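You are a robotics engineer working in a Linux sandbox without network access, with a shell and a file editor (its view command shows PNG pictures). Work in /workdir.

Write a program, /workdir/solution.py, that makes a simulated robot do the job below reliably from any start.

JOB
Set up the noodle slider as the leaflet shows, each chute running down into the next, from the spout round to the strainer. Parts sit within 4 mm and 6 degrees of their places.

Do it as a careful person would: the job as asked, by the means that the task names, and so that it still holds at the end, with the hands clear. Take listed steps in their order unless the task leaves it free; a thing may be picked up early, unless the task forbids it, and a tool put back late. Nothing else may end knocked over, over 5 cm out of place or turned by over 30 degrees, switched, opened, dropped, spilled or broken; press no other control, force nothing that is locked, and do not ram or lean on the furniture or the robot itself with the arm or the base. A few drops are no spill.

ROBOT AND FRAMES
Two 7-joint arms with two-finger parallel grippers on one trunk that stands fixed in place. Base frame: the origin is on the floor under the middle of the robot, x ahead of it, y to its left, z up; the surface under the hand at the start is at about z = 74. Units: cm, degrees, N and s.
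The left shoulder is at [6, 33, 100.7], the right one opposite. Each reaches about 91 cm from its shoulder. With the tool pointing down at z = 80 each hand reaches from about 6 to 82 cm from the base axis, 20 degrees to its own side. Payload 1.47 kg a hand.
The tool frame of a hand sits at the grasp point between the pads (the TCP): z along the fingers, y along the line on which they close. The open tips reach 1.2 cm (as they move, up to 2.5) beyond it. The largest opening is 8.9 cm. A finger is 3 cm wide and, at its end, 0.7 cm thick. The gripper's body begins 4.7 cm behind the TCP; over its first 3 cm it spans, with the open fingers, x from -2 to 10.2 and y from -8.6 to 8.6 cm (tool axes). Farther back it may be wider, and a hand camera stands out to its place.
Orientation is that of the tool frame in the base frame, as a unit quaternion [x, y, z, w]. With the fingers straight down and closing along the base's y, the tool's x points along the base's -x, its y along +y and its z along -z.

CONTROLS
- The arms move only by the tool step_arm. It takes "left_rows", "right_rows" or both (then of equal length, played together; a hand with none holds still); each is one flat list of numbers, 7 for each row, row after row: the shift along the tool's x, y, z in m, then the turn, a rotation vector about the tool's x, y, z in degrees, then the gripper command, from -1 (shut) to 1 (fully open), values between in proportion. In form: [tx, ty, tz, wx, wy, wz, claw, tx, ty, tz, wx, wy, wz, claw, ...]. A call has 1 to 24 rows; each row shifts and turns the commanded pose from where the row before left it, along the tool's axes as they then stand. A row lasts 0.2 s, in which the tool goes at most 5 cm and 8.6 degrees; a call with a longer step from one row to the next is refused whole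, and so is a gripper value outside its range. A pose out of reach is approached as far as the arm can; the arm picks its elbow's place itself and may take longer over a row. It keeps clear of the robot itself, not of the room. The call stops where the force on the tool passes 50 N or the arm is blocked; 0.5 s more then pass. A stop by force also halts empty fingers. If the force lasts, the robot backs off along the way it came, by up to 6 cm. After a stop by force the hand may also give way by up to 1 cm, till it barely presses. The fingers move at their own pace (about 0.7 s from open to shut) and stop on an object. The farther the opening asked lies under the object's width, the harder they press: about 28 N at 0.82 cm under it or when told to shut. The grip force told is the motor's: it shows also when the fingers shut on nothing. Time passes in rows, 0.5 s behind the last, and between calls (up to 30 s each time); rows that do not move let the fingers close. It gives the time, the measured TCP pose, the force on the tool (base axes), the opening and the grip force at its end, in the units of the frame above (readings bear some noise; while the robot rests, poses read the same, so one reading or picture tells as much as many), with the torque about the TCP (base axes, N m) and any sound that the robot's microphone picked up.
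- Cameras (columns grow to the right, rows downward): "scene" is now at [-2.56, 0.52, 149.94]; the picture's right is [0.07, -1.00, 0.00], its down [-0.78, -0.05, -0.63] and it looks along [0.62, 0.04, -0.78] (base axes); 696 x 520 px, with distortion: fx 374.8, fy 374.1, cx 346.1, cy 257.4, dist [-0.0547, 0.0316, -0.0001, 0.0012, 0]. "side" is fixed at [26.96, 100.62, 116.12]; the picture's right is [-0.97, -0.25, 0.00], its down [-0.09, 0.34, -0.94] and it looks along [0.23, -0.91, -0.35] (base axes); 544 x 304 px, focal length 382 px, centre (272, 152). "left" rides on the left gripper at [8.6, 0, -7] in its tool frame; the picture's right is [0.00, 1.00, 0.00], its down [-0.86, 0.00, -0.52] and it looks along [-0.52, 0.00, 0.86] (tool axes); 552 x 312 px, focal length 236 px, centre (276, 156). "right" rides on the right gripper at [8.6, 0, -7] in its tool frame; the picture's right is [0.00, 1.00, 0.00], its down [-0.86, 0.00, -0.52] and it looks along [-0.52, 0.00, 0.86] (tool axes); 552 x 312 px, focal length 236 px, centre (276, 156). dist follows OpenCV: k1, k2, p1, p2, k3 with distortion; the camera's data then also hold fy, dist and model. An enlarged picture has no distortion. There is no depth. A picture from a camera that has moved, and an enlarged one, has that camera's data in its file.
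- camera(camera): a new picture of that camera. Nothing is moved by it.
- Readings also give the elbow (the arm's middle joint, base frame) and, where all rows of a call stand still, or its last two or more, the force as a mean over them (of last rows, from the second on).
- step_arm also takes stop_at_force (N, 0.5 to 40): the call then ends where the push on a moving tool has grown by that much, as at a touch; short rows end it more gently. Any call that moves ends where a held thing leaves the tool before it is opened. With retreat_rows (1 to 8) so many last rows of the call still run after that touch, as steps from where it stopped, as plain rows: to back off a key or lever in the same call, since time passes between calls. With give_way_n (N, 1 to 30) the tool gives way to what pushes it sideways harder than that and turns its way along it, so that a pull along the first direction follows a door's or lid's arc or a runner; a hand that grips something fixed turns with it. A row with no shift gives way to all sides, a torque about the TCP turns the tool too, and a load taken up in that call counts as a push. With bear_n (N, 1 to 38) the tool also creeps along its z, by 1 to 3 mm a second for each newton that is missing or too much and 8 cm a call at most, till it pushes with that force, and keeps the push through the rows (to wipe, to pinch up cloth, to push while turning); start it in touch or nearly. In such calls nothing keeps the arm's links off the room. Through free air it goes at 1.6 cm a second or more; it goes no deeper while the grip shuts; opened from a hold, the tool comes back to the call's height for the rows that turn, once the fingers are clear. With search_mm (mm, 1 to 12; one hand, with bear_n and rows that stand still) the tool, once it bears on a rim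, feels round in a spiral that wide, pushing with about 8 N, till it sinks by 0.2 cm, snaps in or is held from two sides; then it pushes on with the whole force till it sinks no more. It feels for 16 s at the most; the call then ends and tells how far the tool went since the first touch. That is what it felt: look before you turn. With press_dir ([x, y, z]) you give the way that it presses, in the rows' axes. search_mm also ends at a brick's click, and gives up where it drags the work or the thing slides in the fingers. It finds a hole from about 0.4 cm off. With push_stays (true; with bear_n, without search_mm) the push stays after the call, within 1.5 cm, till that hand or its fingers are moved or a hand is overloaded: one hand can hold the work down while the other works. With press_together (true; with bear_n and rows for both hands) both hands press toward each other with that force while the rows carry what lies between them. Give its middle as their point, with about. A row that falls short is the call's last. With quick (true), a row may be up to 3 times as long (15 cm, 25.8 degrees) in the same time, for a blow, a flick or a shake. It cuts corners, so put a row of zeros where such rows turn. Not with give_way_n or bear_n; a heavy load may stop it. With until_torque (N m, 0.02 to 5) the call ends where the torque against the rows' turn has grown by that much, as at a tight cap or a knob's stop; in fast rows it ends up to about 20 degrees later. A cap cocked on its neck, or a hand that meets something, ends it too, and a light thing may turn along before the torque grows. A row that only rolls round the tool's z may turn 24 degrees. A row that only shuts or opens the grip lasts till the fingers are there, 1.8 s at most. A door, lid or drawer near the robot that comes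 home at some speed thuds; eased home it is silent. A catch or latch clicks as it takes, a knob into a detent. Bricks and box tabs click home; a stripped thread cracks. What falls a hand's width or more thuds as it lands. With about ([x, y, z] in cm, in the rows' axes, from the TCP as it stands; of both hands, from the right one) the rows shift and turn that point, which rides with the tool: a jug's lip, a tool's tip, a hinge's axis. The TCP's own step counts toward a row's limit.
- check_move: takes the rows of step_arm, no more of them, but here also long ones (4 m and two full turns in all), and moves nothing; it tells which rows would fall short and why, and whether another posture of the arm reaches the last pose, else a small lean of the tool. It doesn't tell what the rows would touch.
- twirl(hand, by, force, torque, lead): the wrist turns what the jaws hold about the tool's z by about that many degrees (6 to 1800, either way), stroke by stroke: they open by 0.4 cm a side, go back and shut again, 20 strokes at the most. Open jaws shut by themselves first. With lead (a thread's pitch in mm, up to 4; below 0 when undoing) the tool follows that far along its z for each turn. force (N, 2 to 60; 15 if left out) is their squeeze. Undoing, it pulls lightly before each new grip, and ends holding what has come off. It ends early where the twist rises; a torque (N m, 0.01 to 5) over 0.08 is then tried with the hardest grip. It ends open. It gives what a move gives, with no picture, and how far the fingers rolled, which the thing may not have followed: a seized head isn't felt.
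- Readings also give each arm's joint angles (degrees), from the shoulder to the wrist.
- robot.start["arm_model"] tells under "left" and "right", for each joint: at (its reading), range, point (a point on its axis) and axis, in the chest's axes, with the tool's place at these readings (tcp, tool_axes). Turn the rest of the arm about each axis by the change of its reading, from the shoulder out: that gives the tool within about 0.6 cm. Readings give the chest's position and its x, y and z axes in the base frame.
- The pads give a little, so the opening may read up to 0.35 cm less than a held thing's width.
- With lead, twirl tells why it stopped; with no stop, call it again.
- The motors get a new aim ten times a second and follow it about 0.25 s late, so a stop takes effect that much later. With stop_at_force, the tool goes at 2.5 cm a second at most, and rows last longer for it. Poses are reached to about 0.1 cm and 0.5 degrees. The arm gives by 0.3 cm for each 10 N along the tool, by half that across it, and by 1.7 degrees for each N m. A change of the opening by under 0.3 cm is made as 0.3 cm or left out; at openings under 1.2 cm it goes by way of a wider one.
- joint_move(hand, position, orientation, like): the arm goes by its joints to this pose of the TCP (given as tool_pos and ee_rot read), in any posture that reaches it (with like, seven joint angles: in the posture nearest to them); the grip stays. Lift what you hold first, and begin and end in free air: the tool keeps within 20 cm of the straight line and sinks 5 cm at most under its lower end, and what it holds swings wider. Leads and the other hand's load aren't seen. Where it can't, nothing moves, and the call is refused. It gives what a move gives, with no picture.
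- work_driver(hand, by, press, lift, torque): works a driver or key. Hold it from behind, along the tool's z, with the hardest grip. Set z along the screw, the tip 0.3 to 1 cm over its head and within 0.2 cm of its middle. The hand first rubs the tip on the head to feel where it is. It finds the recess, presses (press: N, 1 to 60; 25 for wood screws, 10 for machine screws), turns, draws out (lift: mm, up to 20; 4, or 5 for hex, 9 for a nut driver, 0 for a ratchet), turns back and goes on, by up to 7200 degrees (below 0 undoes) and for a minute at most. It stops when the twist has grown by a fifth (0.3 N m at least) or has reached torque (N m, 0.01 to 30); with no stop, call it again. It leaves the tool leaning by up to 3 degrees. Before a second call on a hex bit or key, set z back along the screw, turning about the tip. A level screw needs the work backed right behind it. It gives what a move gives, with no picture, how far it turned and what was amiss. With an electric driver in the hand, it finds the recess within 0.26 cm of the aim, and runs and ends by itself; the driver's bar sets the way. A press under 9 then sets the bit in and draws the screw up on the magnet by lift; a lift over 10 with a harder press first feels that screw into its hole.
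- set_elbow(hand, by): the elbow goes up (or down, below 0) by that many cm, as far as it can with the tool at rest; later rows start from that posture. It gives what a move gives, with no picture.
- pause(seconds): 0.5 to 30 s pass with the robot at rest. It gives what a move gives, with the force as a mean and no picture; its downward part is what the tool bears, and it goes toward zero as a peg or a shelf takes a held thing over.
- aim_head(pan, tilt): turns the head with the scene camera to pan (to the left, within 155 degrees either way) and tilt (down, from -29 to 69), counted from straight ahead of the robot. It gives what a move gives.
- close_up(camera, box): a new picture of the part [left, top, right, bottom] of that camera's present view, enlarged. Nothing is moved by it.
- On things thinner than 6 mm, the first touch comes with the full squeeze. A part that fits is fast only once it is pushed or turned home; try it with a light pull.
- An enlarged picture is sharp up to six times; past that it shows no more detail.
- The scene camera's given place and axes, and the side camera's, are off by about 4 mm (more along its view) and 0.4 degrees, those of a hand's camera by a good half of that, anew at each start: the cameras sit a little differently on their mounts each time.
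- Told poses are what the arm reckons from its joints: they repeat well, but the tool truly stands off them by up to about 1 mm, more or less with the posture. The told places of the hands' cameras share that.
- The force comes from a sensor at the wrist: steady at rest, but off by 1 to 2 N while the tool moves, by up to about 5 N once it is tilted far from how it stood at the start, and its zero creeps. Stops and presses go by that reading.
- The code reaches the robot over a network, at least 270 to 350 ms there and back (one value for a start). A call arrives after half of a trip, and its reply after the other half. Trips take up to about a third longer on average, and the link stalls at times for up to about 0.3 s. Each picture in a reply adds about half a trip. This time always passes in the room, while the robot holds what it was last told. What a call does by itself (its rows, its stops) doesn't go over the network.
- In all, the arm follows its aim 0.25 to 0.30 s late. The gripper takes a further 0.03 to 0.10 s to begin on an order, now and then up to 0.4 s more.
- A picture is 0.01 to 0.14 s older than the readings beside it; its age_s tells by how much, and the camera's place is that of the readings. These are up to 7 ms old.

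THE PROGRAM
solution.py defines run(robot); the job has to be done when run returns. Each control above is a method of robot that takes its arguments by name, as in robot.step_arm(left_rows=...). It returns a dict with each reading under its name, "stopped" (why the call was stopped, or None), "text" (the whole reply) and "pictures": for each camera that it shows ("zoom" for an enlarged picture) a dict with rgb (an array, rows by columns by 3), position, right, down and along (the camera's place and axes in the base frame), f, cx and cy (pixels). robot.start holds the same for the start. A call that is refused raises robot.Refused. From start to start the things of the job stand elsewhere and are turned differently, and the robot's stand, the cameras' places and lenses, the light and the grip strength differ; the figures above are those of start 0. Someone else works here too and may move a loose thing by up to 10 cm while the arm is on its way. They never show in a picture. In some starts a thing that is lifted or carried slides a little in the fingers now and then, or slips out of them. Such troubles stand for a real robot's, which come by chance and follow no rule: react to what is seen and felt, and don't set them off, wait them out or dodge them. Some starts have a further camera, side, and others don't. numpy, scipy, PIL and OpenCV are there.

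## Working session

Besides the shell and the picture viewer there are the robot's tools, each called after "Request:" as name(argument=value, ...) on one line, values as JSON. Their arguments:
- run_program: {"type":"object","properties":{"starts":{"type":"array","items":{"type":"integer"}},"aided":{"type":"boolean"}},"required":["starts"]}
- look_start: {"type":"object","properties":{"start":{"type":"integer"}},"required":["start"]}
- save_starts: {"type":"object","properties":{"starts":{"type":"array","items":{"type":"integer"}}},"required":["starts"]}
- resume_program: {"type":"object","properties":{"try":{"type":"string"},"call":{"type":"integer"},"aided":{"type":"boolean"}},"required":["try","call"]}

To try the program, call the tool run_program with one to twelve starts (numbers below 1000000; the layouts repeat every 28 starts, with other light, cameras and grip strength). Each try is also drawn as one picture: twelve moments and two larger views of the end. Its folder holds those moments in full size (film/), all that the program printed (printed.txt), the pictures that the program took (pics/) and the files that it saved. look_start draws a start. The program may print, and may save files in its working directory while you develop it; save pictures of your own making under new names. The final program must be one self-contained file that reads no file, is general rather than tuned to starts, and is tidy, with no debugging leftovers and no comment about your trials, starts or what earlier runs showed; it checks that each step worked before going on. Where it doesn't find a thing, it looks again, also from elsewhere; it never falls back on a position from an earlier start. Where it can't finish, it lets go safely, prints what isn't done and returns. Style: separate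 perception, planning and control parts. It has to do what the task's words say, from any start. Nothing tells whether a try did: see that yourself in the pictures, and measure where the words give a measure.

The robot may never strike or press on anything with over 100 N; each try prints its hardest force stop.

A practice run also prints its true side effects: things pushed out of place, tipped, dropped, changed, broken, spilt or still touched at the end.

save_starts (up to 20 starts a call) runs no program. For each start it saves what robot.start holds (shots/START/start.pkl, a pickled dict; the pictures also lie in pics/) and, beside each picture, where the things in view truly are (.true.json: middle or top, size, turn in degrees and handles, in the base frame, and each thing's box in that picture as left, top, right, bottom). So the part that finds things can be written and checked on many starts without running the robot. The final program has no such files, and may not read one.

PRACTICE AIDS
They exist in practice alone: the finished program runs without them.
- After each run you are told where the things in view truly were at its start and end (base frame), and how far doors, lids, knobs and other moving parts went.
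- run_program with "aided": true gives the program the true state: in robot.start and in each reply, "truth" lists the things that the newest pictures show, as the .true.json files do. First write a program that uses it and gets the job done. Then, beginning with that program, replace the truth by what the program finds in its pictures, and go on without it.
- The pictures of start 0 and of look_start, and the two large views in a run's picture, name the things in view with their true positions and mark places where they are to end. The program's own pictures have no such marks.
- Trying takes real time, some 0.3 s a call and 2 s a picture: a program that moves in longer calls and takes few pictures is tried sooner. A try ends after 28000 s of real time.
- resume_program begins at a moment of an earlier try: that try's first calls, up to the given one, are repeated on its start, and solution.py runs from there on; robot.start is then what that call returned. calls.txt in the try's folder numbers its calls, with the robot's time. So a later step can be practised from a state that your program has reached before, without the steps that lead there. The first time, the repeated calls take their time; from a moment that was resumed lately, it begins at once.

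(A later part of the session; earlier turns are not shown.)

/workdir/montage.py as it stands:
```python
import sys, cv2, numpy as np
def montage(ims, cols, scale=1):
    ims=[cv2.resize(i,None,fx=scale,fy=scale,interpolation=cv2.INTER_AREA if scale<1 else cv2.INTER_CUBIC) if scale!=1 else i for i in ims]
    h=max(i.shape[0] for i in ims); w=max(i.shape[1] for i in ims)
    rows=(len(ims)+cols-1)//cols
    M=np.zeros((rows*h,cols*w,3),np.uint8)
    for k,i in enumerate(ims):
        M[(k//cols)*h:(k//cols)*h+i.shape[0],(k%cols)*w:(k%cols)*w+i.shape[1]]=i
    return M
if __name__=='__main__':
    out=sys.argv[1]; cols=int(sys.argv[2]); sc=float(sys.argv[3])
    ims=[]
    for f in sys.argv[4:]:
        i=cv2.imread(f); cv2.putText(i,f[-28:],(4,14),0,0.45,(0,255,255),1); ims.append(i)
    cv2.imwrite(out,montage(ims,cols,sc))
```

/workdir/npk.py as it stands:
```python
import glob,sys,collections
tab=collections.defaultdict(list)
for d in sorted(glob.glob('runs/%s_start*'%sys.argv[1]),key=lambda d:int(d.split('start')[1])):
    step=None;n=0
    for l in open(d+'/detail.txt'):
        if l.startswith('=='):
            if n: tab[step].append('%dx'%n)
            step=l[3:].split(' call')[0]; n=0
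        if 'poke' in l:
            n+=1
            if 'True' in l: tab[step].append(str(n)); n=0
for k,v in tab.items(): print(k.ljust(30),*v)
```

```bash
cd /workdir && cat src/35_eyes.py; cat dev.py; cat sh.py
```

```text
def shown_colours(view, shape, pose, others):
    """The share of the shape that the view shows, and the share of that which has the shape's colours."""
    corners = view.project(apply(pose, shape.corners))
    grid = np.linspace(corners.min(0), corners.max(0), 28)
    pixels = np.stack(np.meshgrid(grid[:, 0], grid[:, 1]), -1).reshape(-1, 2)
    depths, colours = cast_rays(view.rays(pixels), [(shape, invert(view.pose) @ pose)])
    total = np.sum(colours != NOTHING)
    keep = (colours != NOTHING) & view.shows(pixels)
    pixels, depths = pixels[keep], depths[keep]
    pixels = pixels[cast_rays(view.rays(pixels), view.hiders(shape, others))[0] > depths]
    if len(pixels) < 5:
        return 0.0, 0.0
    columns, rows = np.round(pixels).astype(int).T
    likeness = view.likeness(view.rgb[rows, columns])
    own = set(shape.colours) | ({WHITE, GREY, DARK} if {WHITE, GREY} & set(shape.colours) else set())
    return len(pixels) / total, np.mean(likeness[list(own)].sum(0) / (likeness.sum(0) + 1e-3))


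def coverage(views, shape, pose, others):
    """The same over several views."""
    shown, coloured = np.transpose([shown_colours(view, shape, pose, others) for view in views])
    return shown.max(), np.average(coloured, weights=shown + 1e-9)


def best_fit(views, shape, guesses, spread, others):
    """The best of the fits that start at the guesses; spread counts along and about the shape's own axes."""
    return max((fit_pose(views, shape, guess, spread, others, guess @ shift(*shape.centre)) for guess in guesses),
               key=lambda fit: fit.support)


def credit(views, shape, fit, others):
    """How sure it is, from 0 to 1, that the fitted shape is there. White takes on the colours round it."""
    shown, coloured = coverage(views, shape, fit.pose, others)
    enough = 0.45 if shape.colours[0] == WHITE else 0.7
    return min(fit.quality, 2 * fit.firmness) * min(coloured / enough, 1) if shown > 0.2 else 0.0


def fit_anyhow(views, kind, others, table, region):
    """The best fit of a part that may lie in any attitude, or None if nothing looks like it."""
    shape, matches = kind.shape, match_silhouettes(views, kind.shape, others, table, region)
    poses = [pose for score, pose in matches if score > max(0.15, 0.8 * matches[0][0])]
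    if not poses:
        return None
    if kind not in RODS:
        poses = [either for pose in poses for either in (pose, shape.turned(pose, turn(Y, 180)))]
    if kind in (CUP, STRAINER, PUMP):
        # These have much the same silhouette however they lie.
        poses[:0] = [shift(*apply(poses[0], shape.centre)) @ turn(Z, yaw) @ turn(Y, pitch) @ shift(*-shape.centre)
                     for pitch in (0, 180, 90) for yaw in range(0, 360, 30)]
    guesses = []
    for pose in poses:
        if all(distance_between(pose, guess) > 1.5 or angle_between(kind.nearest(pose, guess), guess) > 25 for guess in guesses):
            guesses.append(pose)
    rough = best_fit(views, shape, guesses[:28], (0.5, 0.5, 0.5, 7, 7, 7), others)
    return best_fit(views, shape, kind.alike(rough.pose), (0.3, 0.3, 0.3, 4, 4, 8), others)


def likely_places(views, kind, level, region, others):
    """Guesses, best first and apart from each other, for a thing that stands on the level."""
    attitudes = [turn(Z, yaw) for yaw in kind.headings]
    matches = [match for view in views for match in match_outline(view, kind, attitudes, level, region, others)]
    centres = []
    for _, pose in sorted(matches, key=lambda match: -match[0]):
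        centre = apply(pose, kind.shape.centre)
        if len(centres) < 4 and all(np.linalg.norm(centre - other) > 0.4 * kind.shape.radius for other in centres):
            centres.append(centre)
            yield pose


def solve_mount(cameras, fits, pose, pose_spread, mount_spread):
    """The camera's error on its mount, and the base's pose, that best explain fits from several camera poses."""
    centre = BASE.shape.centre
    arm_error = np.diag(np.repeat((0.04, 0.06), 3) ** 2)
    whiteners = [np.linalg.cholesky(np.linalg.inv(4 * fit.covariance + arm_error)).T for fit in fits]

    def unpack(unknowns):
        return (nudged(np.eye(4), unknowns[:6] * np.repeat(mount_spread, 3)),
                nudged(pose, unknowns[6:] * pose_spread, centre))

    def misses(unknowns):
        error, base = unpack(unknowns)
        found = [camera @ error @ invert(camera) @ fit.pose for camera, fit in zip(cameras, fits)]
        return np.concatenate([unknowns] + [w @ np.r_[apply(f, centre) - apply(base, centre), rotation_vector(f @ invert(base))]
                                            for w, f in zip(whiteners, found)])

    return unpack(least_squares(misses, np.zeros(12), loss="soft_l1", f_scale=2.0).x)


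CAMERA_PITCH = 31.16
CAMERA_MOUNT = shift(8.6, 0, -7) @ turn(Y, -CAMERA_PITCH) @ turn(Z, 90)


class Eyes:
    """Takes pictures, and keeps what is known of each camera's mount and colours."""

    def __init__(self, link, arms):
        self.link, self.arms = link, arms
        self.lenses, self.errors, self.tones, self.casts = {}, {}, {}, {}
        for camera in ("scene", "left", "right"):
            picture = link.robot.start["pictures"].get(camera) or link.call("camera", camera=camera)["pictures"][camera]
            self.errors[camera], self.tones[camera] = np.eye(4), table_tone(picture["rgb"], TABLE_TONE)
            self.lenses[camera] = View(picture, camera_pose(picture), self.tones[camera])

    def calibrate(self, camera, views, fits, base, base_spread, mount_spread):
        """Corrects the camera's mount by fits of the base, and gives the base's pose. The colour cast is taken
        from the base's plate, which has no sheen as the table has."""
        error, base = solve_mount([view.pose for view in views], fits, base, base_spread, mount_spread)
        plate, colours = BASE.shape.cloud[np.isclose(BASE.shape.cloud[:, 2], PLATE_TOP)], []
        for view, fit in zip(views, fits):
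            pixels = view.project(apply(fit.pose, plate))
            columns, rows = np.round(pixels[view.shows(pixels)]).astype(int).T
            colours.append(view.rgb[rows, columns])
        self.errors[camera] = self.errors[camera] @ error
        self.casts[camera] = np.median(tone_of(np.vstack(colours)), axis=0)[:2] - PLATE_CAST
        return base

    def view(self, camera, box=None):
        whole = box is None
        box = [0, 0, *self.lenses[camera].size] if whole else box
        picture = self.link.call("close_up", camera=camera, box=[int(value) for value in box])["pictures"]["zoom"]
        tone = table_tone(picture["rgb"], self.tones[camera])
        tone[:2] = self.casts.get(camera, tone[:2])
        if whole:
            self.tones[camera], self.lenses[camera].pose = tone, camera_pose(picture)
        view = View(picture, camera_pose(picture) @ self.errors[camera], tone)
        view.screens = [body for arm in self.arms.values() for body in arm.bodies]
        return view

    def view_of(self, camera, point, radius):
        """An enlarged view of the ball round the point."""
        lens = self.lenses[camera]
        if camera in self.arms:
            lens.pose = self.arms[camera].pose @ CAMERA_MOUNT
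        local = apply(invert(lens.pose @ self.errors[camera]), point)
        zoom = np.clip(lens.size[1] / 2 * local[2] / (radius * lens.focal), 1, 5)
        size = np.round(lens.size / zoom)
        corner = np.clip(np.round(lens.pixels(local) - size / 2), 0, lens.size - size)
        return self.view(camera, [*corner, *(corner + size)])

    def views_of(self, camera, kind, pose):
        return [self.view_of(camera, apply(pose, point), radius) for point, radius in kind.marks]

    def tool_in(self, camera, view):
        """The tool's pose as a hand's view tells it, which is finer than the readings."""
        return view.pose @ invert(CAMERA_MOUNT @ self.errors[camera])
import glob,json,pickle,time,os
for _f in sorted(glob.glob('/workdir/src/*.py')):
    if os.path.basename(_f)<os.environ.get('UPTO','99'): exec(compile(open(_f).read(),_f,'exec'))
from montage import montage
np.set_printoptions(precision=2,suppress=True,linewidth=200)
def load(f): return pickle.load(open(f,'rb'))
def undist(p):
    if 'dist' not in p: return p
    K=np.array([[p['f'],0,p['cx']-.5],[0,p['fy'],p['cy']-.5],[0,0,1]]); K2=K.copy(); K2[1,1]=p['f']
    return {**p,'rgb':cv2.undistort(p['rgb'],K,np.array(p['dist']),None,K2)}
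def mkview(p,corr=np.eye(4)):
    if isinstance(p,str): p=load(p)
    p=undist(p); return View(p,camera_pose(p)@corr,table_tone(p['rgb'],TABLE_TONE))
def overlay(v,bodies,others=(),scale=1.0,text=''):
    im=cv2.resize(np.ascontiguousarray(v.rgb[:,:,::-1].clip(0,255).astype(np.uint8)),None,fx=scale,fy=scale,interpolation=cv2.INTER_CUBIC)
    for S,T in bodies:
        pts=visible_edges(v,S,T,others)[0]
        for u in v.project(apply(T,pts)): cv2.circle(im,tuple(np.round(((u+.5)*scale-.5)*8).astype(int).tolist()),4,(255,0,255),-1,cv2.LINE_AA,3)
    cv2.putText(im,text,(4,14),0,.45,(0,255,255),1)
    return im
def truth(st):
    d={}
    for f in glob.glob(f'/workdir/shots/{st}/pics/*.true.json'):
        for t in json.load(open(f))['things']: d[(t['name'],tuple(t['centre']))]=t
    return list(d.values())
def tpose(t,S):
    return shift(t['centre'][0],t['centre'][1],t['foot_top_z'][0])@turn(Z,t['yaw'])@shift(-S.centre[0],-S.centre[1])
KINDS={'shortest pillar':PILLARS[0],'short pillar':PILLARS[1],'tall pillar':PILLARS[2],'tallest pillar':PILLARS[3],'noodle chute':CHUTE,'water pump':PUMP,'noodle strainer':STRAINER,'dipping cup':CUP,'riser pipe':RISER,'water spout':SPOUT,'slider base':BASE,'pillar holder':HOLDER,'slider leaflet':LEAFLET}
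def true_things(st): return [Thing(t['name'],KINDS[t['name']],tpose(t,KINDS[t['name']].shape)) for t in truth(st)]
def run_views(d):
    out={}
    for e in load(f'runs/{d}/log.pkl'):
        if e[0]=='view':
            _,n,cam,f,mid,pose,tone,err=e
            v=View({'rgb':cv2.imread(f'runs/{d}/v{n:03d}.png')[:,:,::-1],'f':f,'cx':mid[0]+.5,'cy':mid[1]+.5},pose,tone); v.camera=cam; v.error=err; out[n]=v
    return out
SH={"base": BASE, "holder": HOLDER, "leaflet": LEAFLET, "carton": CARTON, "riser": RISER, "cup": CUP, "strainer": STRAINER, "pump": PUMP, "chute": CHUTE, "spout": SPOUT, **{f"p{k}": p for k, p in enumerate(PILLARS)}}
def shp(n): return SH[n].shape if isinstance(n,str) else finger_shape(n)
def run_fits(d): return [e[1] for e in load(f'runs/{d}/log.pkl') if e[0]=='fit']
def unpack(r,V):
    vs=[V[n] for n in r['views']]
    for v,s in zip(vs,r['screens']): v.screens=[(shp(n),p) for n,p in s]
    return vs,shp(r['shape']),[(shp(n),p) for n,p in r['others']]
from dev import *
import sys
ims=[]
for a in sys.argv[2:]:
    d,ns=a.split(':'); d='0%s_start%s'%tuple(d.split('/')); V=run_views(d); F=run_fits(d)
    for n in map(int,ns.split(',')):
        rs=[r for r in F if n in r['views'] and r['stage']!='update']
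        if not rs: ims.append(overlay(V[n],[],text=str(n))); continue
        r=max(rs,key=lambda r:r['support']); vs,S,o=unpack(r,V)
        ims.append(overlay(V[n],[(S,r['pose'])],o,text='%d %s %s q%.2f c%.2f'%(n,r['stage'],r['shape'],r['quality'],r.get('credit',-1))))
cv2.imwrite('tmp/m1.png',montage(ims,int(sys.argv[1])))
```

View /workdir/tmp/m1.png

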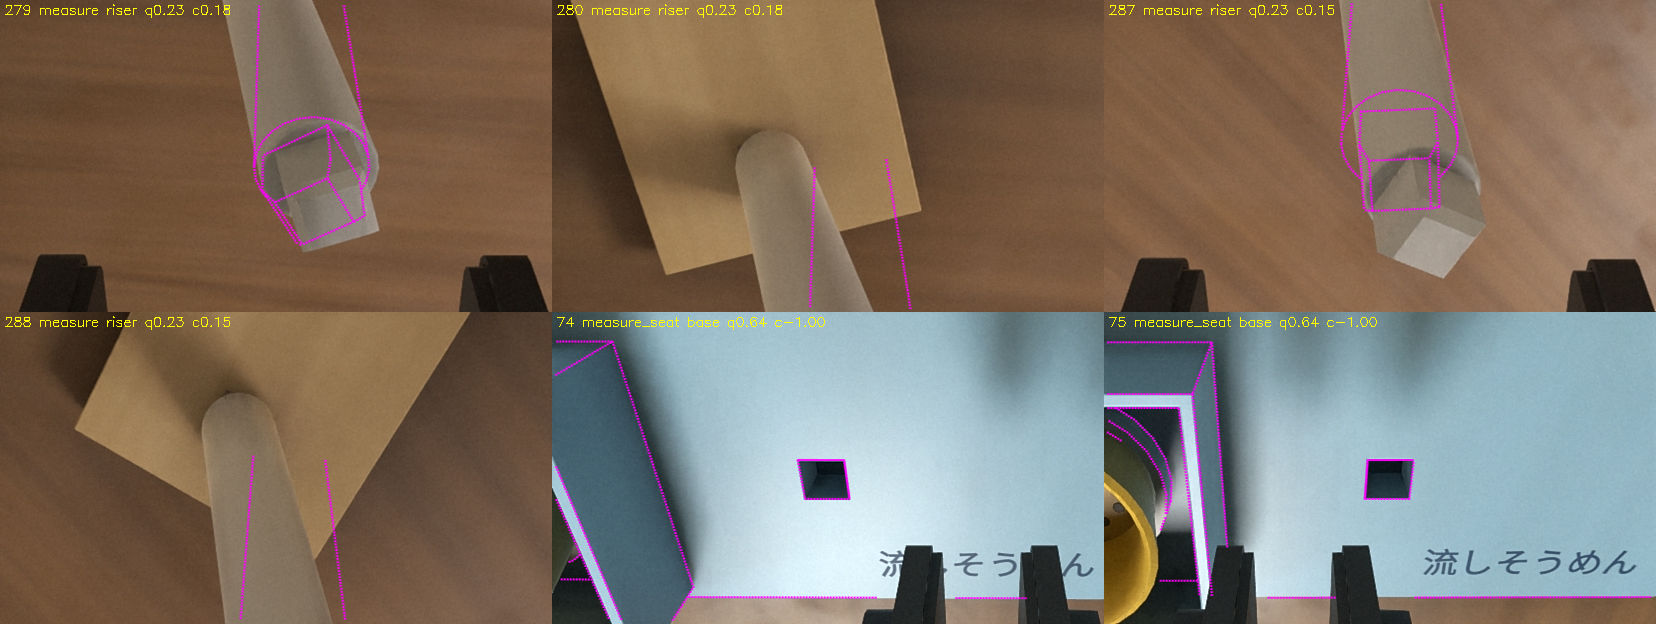

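```bash
cd /workdir && cat > tmp/v.py <<'EOF'
from dev import *
import sys
d=sys.argv[1]
ims=[cv2.imread(f'runs/{d}/v{int(n):03d}.png') for n in sys.argv[3].split(',')]
cv2.imwrite('tmp/m1.png',montage(ims,int(sys.argv[2])))
EOF
./py tmp/v.py 036_start34 3 115,125,121,150,176,284
```

```text
(no output)
```

View /workdir/tmp/m1.png

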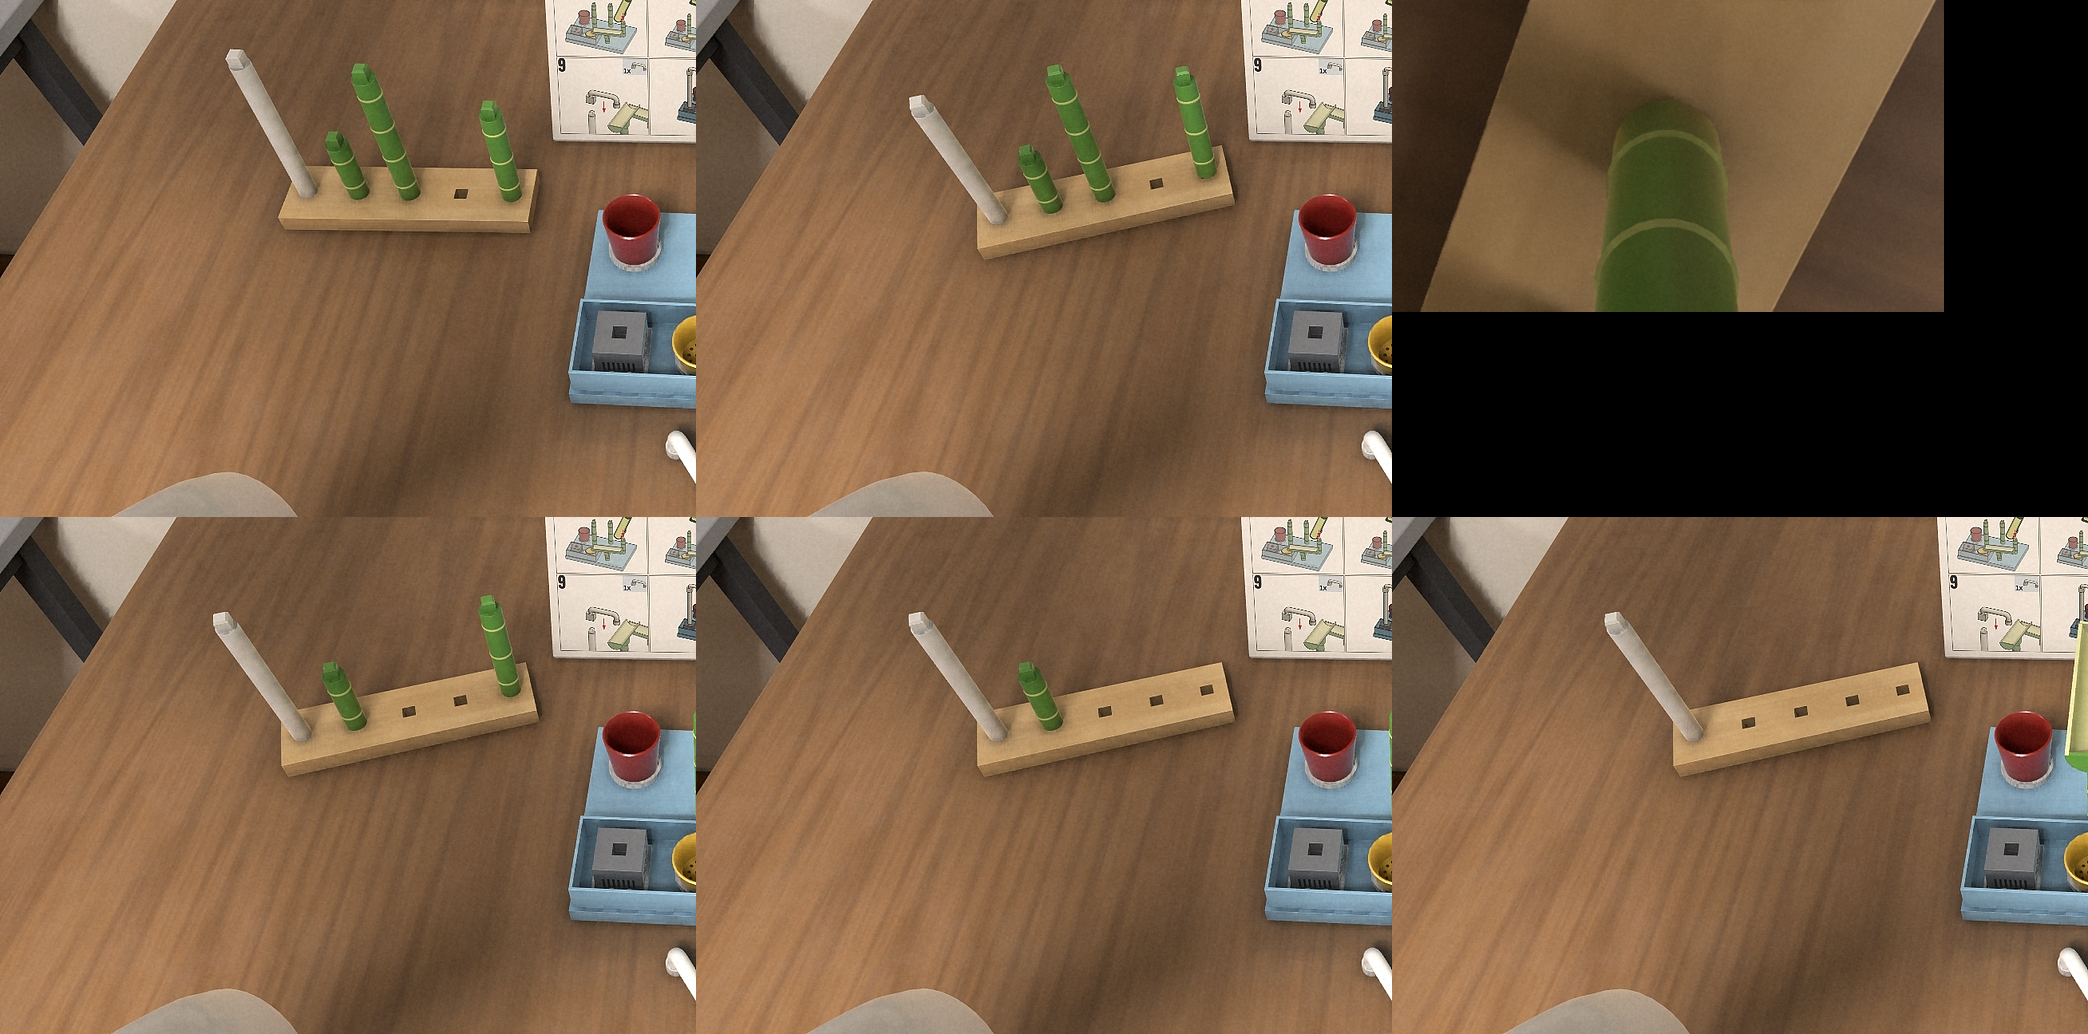

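```bash
cd /workdir && python sh.py 3 36/34:76,77,78,79,85,86,87,88,89
```

```text
(no output)
```

View /workdir/tmp/m1.png

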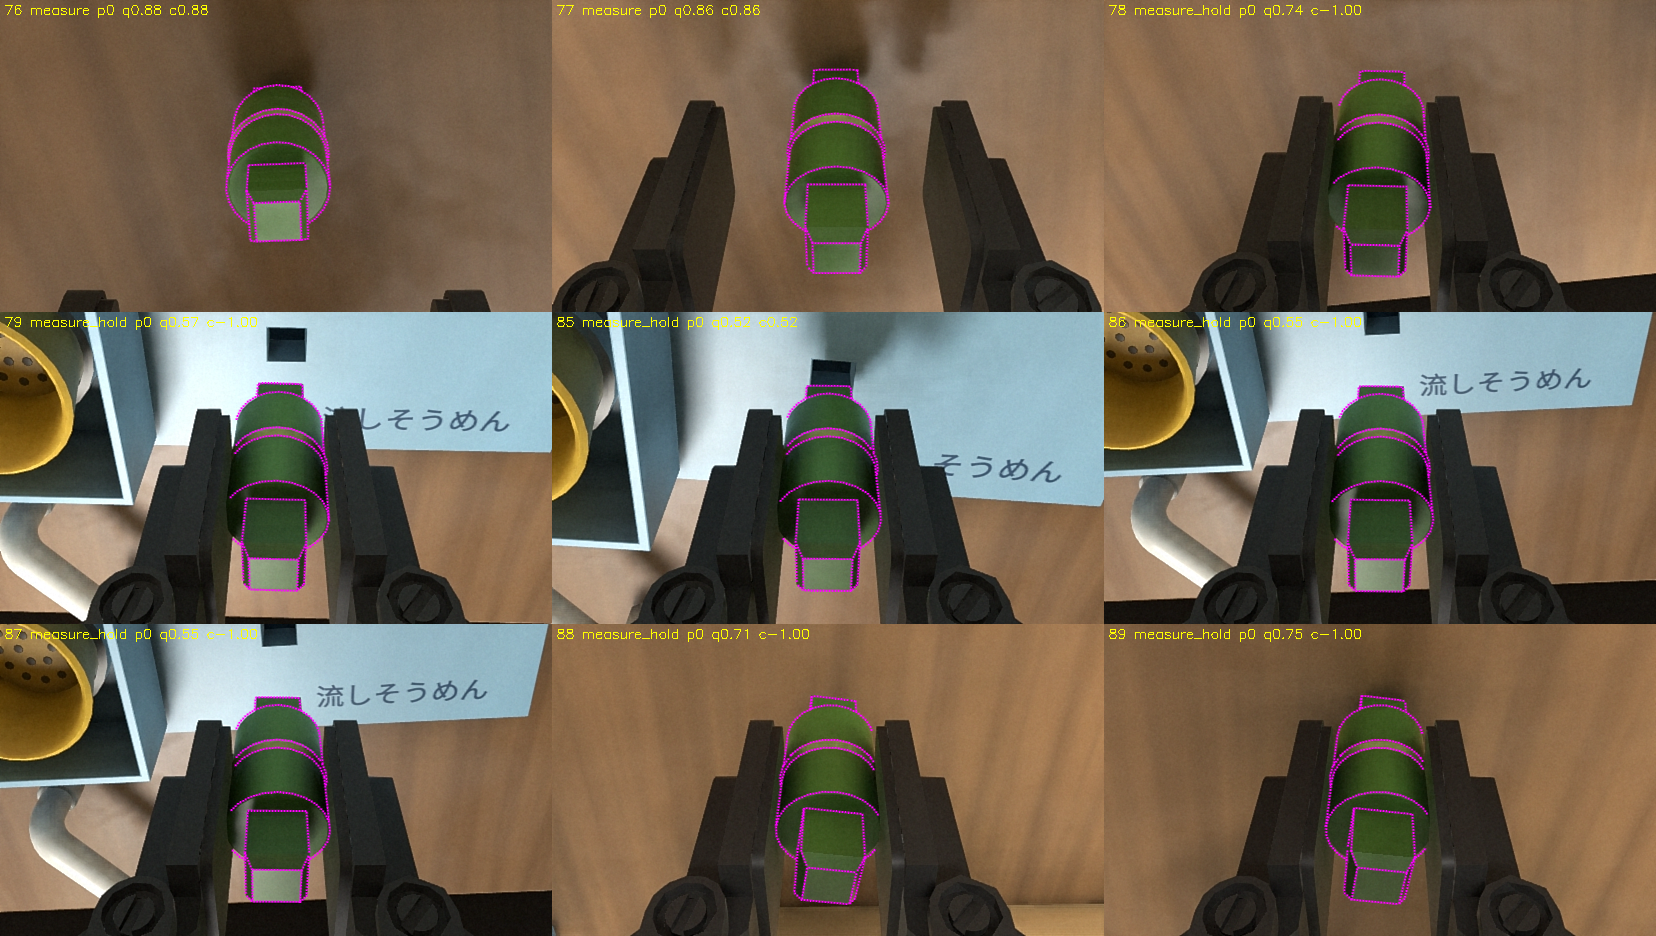

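```bash
cd /workdir && python npk.py 036; grep -H "elbow by\|jump call\|NOTE" runs/036_start*/detail.txt | cut -c1-170 | head -60
```

```text
dipping cup                    1 2 1 1 3 1 2 1 1 1 1 2
strainer                       1 8 1 1 1 1 5 1 1 1 3 1
pump                           1 6 1 38 5 5 6 5 4 1 1 5 4
shortest pillar                1 1 4 2 1 1 38 4 1 2 3 27
tallest pillar                 1 1 1 1 1 1 1 1 1 1 1 1
tall pillar                    1 2 1 1 1 1 1 1 1 1 1 1
short pillar                   2 1 1 1 1 1 1 1 1 1 1 1
chute on the shortest pillar   1 1 1 1 1 2 1 1 1 1 1 1
chute on the short pillar      2 1 1 1 1 1 2 1 1 2 1 1
chute on the tall pillar       1 2 1 1 1 1 1 3 4 1 4 1
chute on the tallest pillar    1 1 1 2 1 1 1 1 1 4 1 1
riser pipe                     1 1 1 1 2 1 1 2 1 1 1
spout                          1 1 1 1 1 1 1 1 1 1 3
runs/036_start28/detail.txt:   jump call 84 J [25  3 10 86  0 90  0] model J7 -0 elbow off 0
runs/036_start28/detail.txt:   jump call 418 J [12  5 10 84 -1 91  0] model J7 -0 elbow off 0
runs/036_start29/detail.txt:   jump call 190 J [40  5 12 84 -1 91  1] model J7 0 elbow off 0
runs/036_start30/detail.txt:   jump call 86 J [25  4 11 86  0 91  0] model J7 -0 elbow off 0
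runs/036_start30/detail.txt:   NOTE call 268 heard: thud
runs/036_start30/detail.txt:   jump call 300 J [10  4  9 85  0 91  0] model J7 -0 elbow off 0
runs/036_start30/detail.txt:   elbow by 4.7 J [-116  -28  158   97   69   41  104] model J7 108 elbow off 4
runs/036_start30/detail.txt:   jump call 511 J [11  6 11 83 -1 91  1] model J7 -0 elbow off 0
runs/036_start31/detail.txt:   jump call 24 J [39  4  9 86  0 90  1] model J7 0 elbow off 0
runs/036_start31/detail.txt:   NOTE call 144 heard: thud
runs/036_start31/detail.txt:   elbow by 7.9 J [30 52 26 78 30 50 87] model J7 78 elbow off 5
runs/036_start31/detail.txt:   jump call 229 J [36  3  8 86  0 90  0] model J7 -0 elbow off 0
runs/036_start31/detail.txt:   elbow by 4.8 J [  37   56   17   66   34   57 -102] model J7 -107 elbow off 3
runs/036_start31/detail.txt:   jump call 575 J [34  3 10 86  0 91  1] model J7 0 elbow off 0
runs/036_start31/detail.txt:   elbow by 3.8 J [  34   27   25  117   84   10 -113] model J7 -114 elbow off 5
runs/036_start31/detail.txt:   jump call 952 J [22  5  9 84  0 91  0] model J7 -0 elbow off 0
runs/036_start32/detail.txt:   jump call 15 J [36  2 12 88  0 90  0] model J7 -0 elbow off 0
runs/036_start33/detail.txt:   jump call 82 J [26  3 10 86  0 90  0] model J7 -0 elbow off 0
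runs/036_start34/detail.txt:   jump call 241 J [36  4 12 86 -1 90  1] model J7 0 elbow off 0
runs/036_start34/detail.txt:   elbow by 2.6 J [  2 -44  16 164  18  39 -13] model J7 0 elbow off 6
runs/036_start35/detail.txt:   jump call 162 J [43  5 10 84 -1 91  1] model J7 0 elbow off 0
runs/036_start35/detail.txt:   jump call 234 J [37  3 11 86  0 90  0] model J7 -0 elbow off 0
runs/036_start35/detail.txt:   jump call 453 J [43  1 10 89  0 90  0] model J7 -0 elbow off 0
runs/036_start36/detail.txt:   jump call 46 J [11  2  8 88  0 90  0] model J7 -0 elbow off 0
runs/036_start38/detail.txt:   jump call 30 J [39  3  9 87  0 90  1] model J7 0 elbow off 0
runs/036_start38/detail.txt:   jump call 510 J [23  5  9 85 -1 90  1] model J7 0 elbow off 0
runs/036_start38/detail.txt:   jump call 688 J [46  1  8 89  0 90  0] model J7 0 elbow off 0
runs/036_start39/detail.txt:   jump call 136 J [26  3  9 86  0 90  0] model J7 -0 elbow off 0
runs/036_start39/detail.txt:   jump call 783 J [33  3 10 87  0 90  1] model J7 0 elbow off 0
runs/036_start39/detail.txt:   jump call 833 J [24  3 10 87  0 90  0] model J7 0 elbow off 0
```

```bash
cd /workdir && awk '/== strainer/{p=1} /== pump/{p=0} p' runs/036_start29/detail.txt | cut -c1-200; echo ------35; awk '/== dipping/{p=1} /== strainer/{p=0} p' runs/036_start35/detail.txt | cut -c1-200
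```

```text
== strainer call 100 t 201.9
   seat v [36, 37] q 0.85 f 0.78 s 0.46 c -1.00 d[-0.15 -0.2   0.14] r[-0.  -0.  -0.4]
   measure v [38] q 0.93 f 0.81 s 0.45 c 0.93 d[-0.08 -0.17  0.16] r[-0.2 -0.1 -0.8]
   plan right cost 0.0 gap 1.80 w 5.50 slant 0 set by right J [ 57  40  -3  79   2  61 -82] model J7 -81 elbow off 1
   measure v [39] q 0.99 f 0.98 s 0.49 c 0.99 d[-0.01 -0.    0.01] r[0.  0.  0.2]
   opening 0.00 -> 5.6 F [0.1, 0.1, 0.0] call 113
   set in at [39.01 -7.04 76.2 ] call 114
   hold v [40] q 0.89 f 0.79 s 0.47 c 0.89 d[-0.02  0.14 -0.13] r[ 0. -0.  0.]
   hold v [41] q 0.63 f 0.49 s 0.28 c 0.63 d[-0.01  0.02  0.03] r[ 0.2 -0.1 -0.3]
   poke False 0.72 aim [0. 0.] touch [-0.26 -3.23] <1.5 [ 0.05 -0.02  0.06] a0.4 -0.1 3.1 0.0
   hold v [42] q 0.55 f 0.45 s 0.26 c 0.55 d[ 0.04 -0.05  0.01] r[-1.1 -0.9  0. ]
   poke False 0.39 aim [0.   0.03] touch [-1.54 -2.57] <1.4 [-0.01  0.02 -0.03] a0.3 -0.1 0.7 3.4 -0.3
   poke False 0.72 aim [0.05 0.03] touch [ 1.13 -2.  ] <1.4 [ 0.04 -0.01 -0.02] a0.3 -0.2 5.1 -0.1
   poke False 0.65 aim [-0.03  0.08] touch [ 1.16 -0.05] <1.4 [-0.02 -0.   -0.  ] a0.3 0.2 3.3 0.0
   poke False 0.66 aim [-0.08  0.05] touch [-0.06 -0.65] <1.4 [ 0.04 -0.01  0.01] a0.2 0.1 3.5 0.0
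   poke False 0.72 aim [-0.1   0.03] touch [ 0.56 -1.16] <1.4 [-0.02  0.01 -0.01] a0.2 0.3 4.5 0.2
   poke False 0.73 aim [-0.08  0.12] touch [2.04 0.45] <1.4 [ 0.03 -0.01  0.02] a0.2 0.1 5.1 0.2
   hold v [43] q 0.46 f 0.36 s 0.20 c 0.46 d[ 0.19 -0.21  0.03] r[-1.5 -3.3 -0.5]
   poke True 0.00 aim [-0.15  0.08] touch [-2.04  1.26] <1.5 [-0.01 -0.01  0.03] a0.3 0.3 0.0 1.4 6.8 0.4
   hold v [44] q 0.32 f 0.20 s 0.21 c 0.32 d[ 0.   -0.01 -0.09] r[ 1.3  2.8 -0.3]
   opening 6.16 -> 6.12 F [-0.4, 0.5, 3.4] call 178
   left at J [  45   -1  -10  133    6   50 -104] model J7 -104 elbow off 0
   measure v [45] q 0.81 f 0.57 s 0.31 c 0.81 d[-0.13  0.04  0.31] r[-0.8  3.6 -0.6]
   SITS False [-0.04  0.06  0.31] [-0.8  3.6 -0.6]
   !! call 180 the strainer doesn't sit right
   opening 7.16 -> 7.16 F [0.3, -0.1, 0.3] call 181
   survey v 46 lost [] changed []
== strainer call 189 t 361.1
   jump call 190 J [40  5 12 84 -1 91  1] model J7 0 elbow off 0
   seat v [50, 51] q 0.66 f 0.54 s 0.44 c -1.00 d[ 0.09  0.33 -0.22] r[ 0.2 -0.2  0.2]
   measure v [52] q 0.41 f 0.18 s 0.22 c 0.36 d[ 0.19  0.37 -0.46] r[-1.7  2.3 -0.6]
   measure v [53] q 0.53 f 0.22 s 0.25 c 0.45 d[-0.09 -0.11  0.07] r[1.4 0.3 0.8]
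   measure v [54] q 0.57 f 0.32 s 0.21 c 0.57 d[ 0.33 -0.17  0.02] r[-1.7 -7.4  1.5]
   measure v [55] q 0.72 f 0.48 s 0.27 c 0.72 d[-0.36  0.15  0.17] r[1.9 4.3 0.1]
   plan left cost 3.3 gap 0.24 w 5.50 slant 27 set by left J [  17   26   23  103   17   64 -119] model J7 -126 elbow off 4
   stop at call 206 stopped in row 15 (left hand): the force on the tool changed by as much as was asked; the commanded pose now l
   feel True d[0.37 0.17 0.85] r[-0.2 -0.6 -0. ] F [-0.9, 0.4, 1.6] M [-0.07, 0.05, -0.06]
   !! call 206 the fingers met something before the strainer
   opening 8.12 -> 8.12 F [0.9, 0.1, 0.1] call 207
   survey v 56 lost [] changed []
== strainer call 215 t 430.4
   seat v [60, 61] q 0.57 f 0.51 s 0.35 c -1.00 d[ 0.03 -0.03  0.05] r[0.  0.1 0.1]
   measure v [62] q 0.60 f 0.40 s 0.16 c 0.60 d[ 0.16  0.03 -0.14] r[ 1.  -1.  -0.3]
   measure v [63] q 0.73 f 0.49 s 0.25 c 0.73 d[-0.28 -0.23  0.34] r[-0.4  0.6  0.3]
   measure v [64] q 0.61 f 0.36 s 0.17 c 0.61 d[ 0.24  0.17 -0.19] r[-0.   0.7  2.6]
   measure v [65] q 0.81 f 0.61 s 0.27 c 0.81 d[-0.31 -0.17  0.12] r[-0.5  0.1  0.2]
   measure v [66] q 0.41 f 0.29 s 0.16 c 0.41 d[ 0.63 -0.03 -0.09] r[-3.4 -6.7 -2.3]
   !! call 246 the strainer doesn't stay in its place
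   opening 8.96 -> 8.88 F [-0.1, 0.0, 0.2] call 247
   review lost strainer v [68, 69, 70] q 0.39 f 0.19 s 0.20 c 0.38 d[ 0.33 -0.27  0.03] r[-0.  -0.  -1.2]
   survey v 67 lost [] changed [('strainer', 39.2, -6.9, 77.6, -90, 2)]
------35
== dipping cup call 44 t 107.2
   seat v [19, 20] q 0.63 f 0.48 s 0.35 c -1.00 d[ 0.08  0.15 -0.04] r[-0. -0.  0.]
   measure v [21] q 0.87 f 0.79 s 0.28 c 0.87 d[-0.    0.16  0.06] r[ 0.1 -0.1 -0.2]
   plan left cost 0.1 gap 1.80 w 5.50 slant 0 set by left J [  5 -10 -18 144  -4  45  37] model J7 33 elbow off 2
   measure v [22] q 0.86 f 0.83 s 0.31 c 0.86 d[-0.02  0.01  0.01] r[ 0.1 -0.1 -0.2]
   opening 0.00 -> 5.47 F [-0.4, 0.5, 0.3] call 57
   set in at [51.08 10.74 75.91] call 58
   hold v [23] q 0.81 f 0.70 s 0.27 c 0.81 d[ 0.01 -0.02  0.02] r[-0.1 -0.1 -0.1]
   hold v [24] q 0.59 f 0.45 s 0.25 c 0.59 d[0.01 0.01 0.  ] r[ 0.  -0.   0.6]
   poke True 0.00 aim [0. 0.] touch [ 1.69 -0.32] <1.5 [ 0.04 -0.02  0.01] a0.2 -0.1 -0.4 -0.1 2.5 6.8 10.7 3.0
   hold v [25] q 0.60 f 0.51 s 0.22 c 0.60 d[-0.01 -0.   -0.  ] r[0.  0.  0.1]
   opening 7.07 -> 7.03 F [-0.3, 0.3, 0.3] call 76
   left at J [ 23  12   3 116  -1  52  72] model J7 71 elbow off 0
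   measure v [26] q 0.40 f 0.14 s 0.13 c 0.28 d[ 0.06 -0.02 -0.17] r[ 2.6 -3.   0.7]
   SITS False [-0.09 -0.15 -0.18] [ 2.6 -3.   0.7]
   !! call 78 the dipping cup doesn't sit right
   opening 8.03 -> 8.04 F [-0.5, -0.1, 0.1] call 79
   survey v 27 lost [] changed []
== dipping cup call 86 t 191.2
   seat v [31, 32] q 0.79 f 0.69 s 0.40 c -1.00 d[ 0.1  -0.01 -0.11] r[ 0.1  0.1 -0. ]
   measure v [33] q 0.44 f 0.11 s 0.22 c 0.23 d[ 0.23  0.28 -0.31] r[-3.2  4.2  1.2]
   !! call 94 the dipping cup isn't where it should be
   opening 8.92 -> 8.88 F [-0.4, 0.3, -0.3] call 95
   survey v 34 lost ['dipping cup'] changed []
   traces of dipping cup [[51.9, 11.0, 78.6], [51.7, 10.5, 78.9]]
   SITS True [-0.08 -0.05 -0.02] [-0.   0.4 -0. ]
   locate v [42, 43, 44] ('dipping c', 51.1, 10.7, 78.5, -90, 1)
     last fit v [42, 43, 44] q 0.84 f 0.77 s 0.29 c 0.84 d[-0.1  -0.05 -0.02] r[-0.   0.4 -0. ]
```

```bash
cd /workdir && python sh.py 4 36/29:41,43,44,45,52,54,55,62,63,66 36/35:26,33; awk '/== strainer/{n++} n>=4' runs/036_start29/detail.txt | head -24 | cut -c1-200
```

```text
(no output)
```

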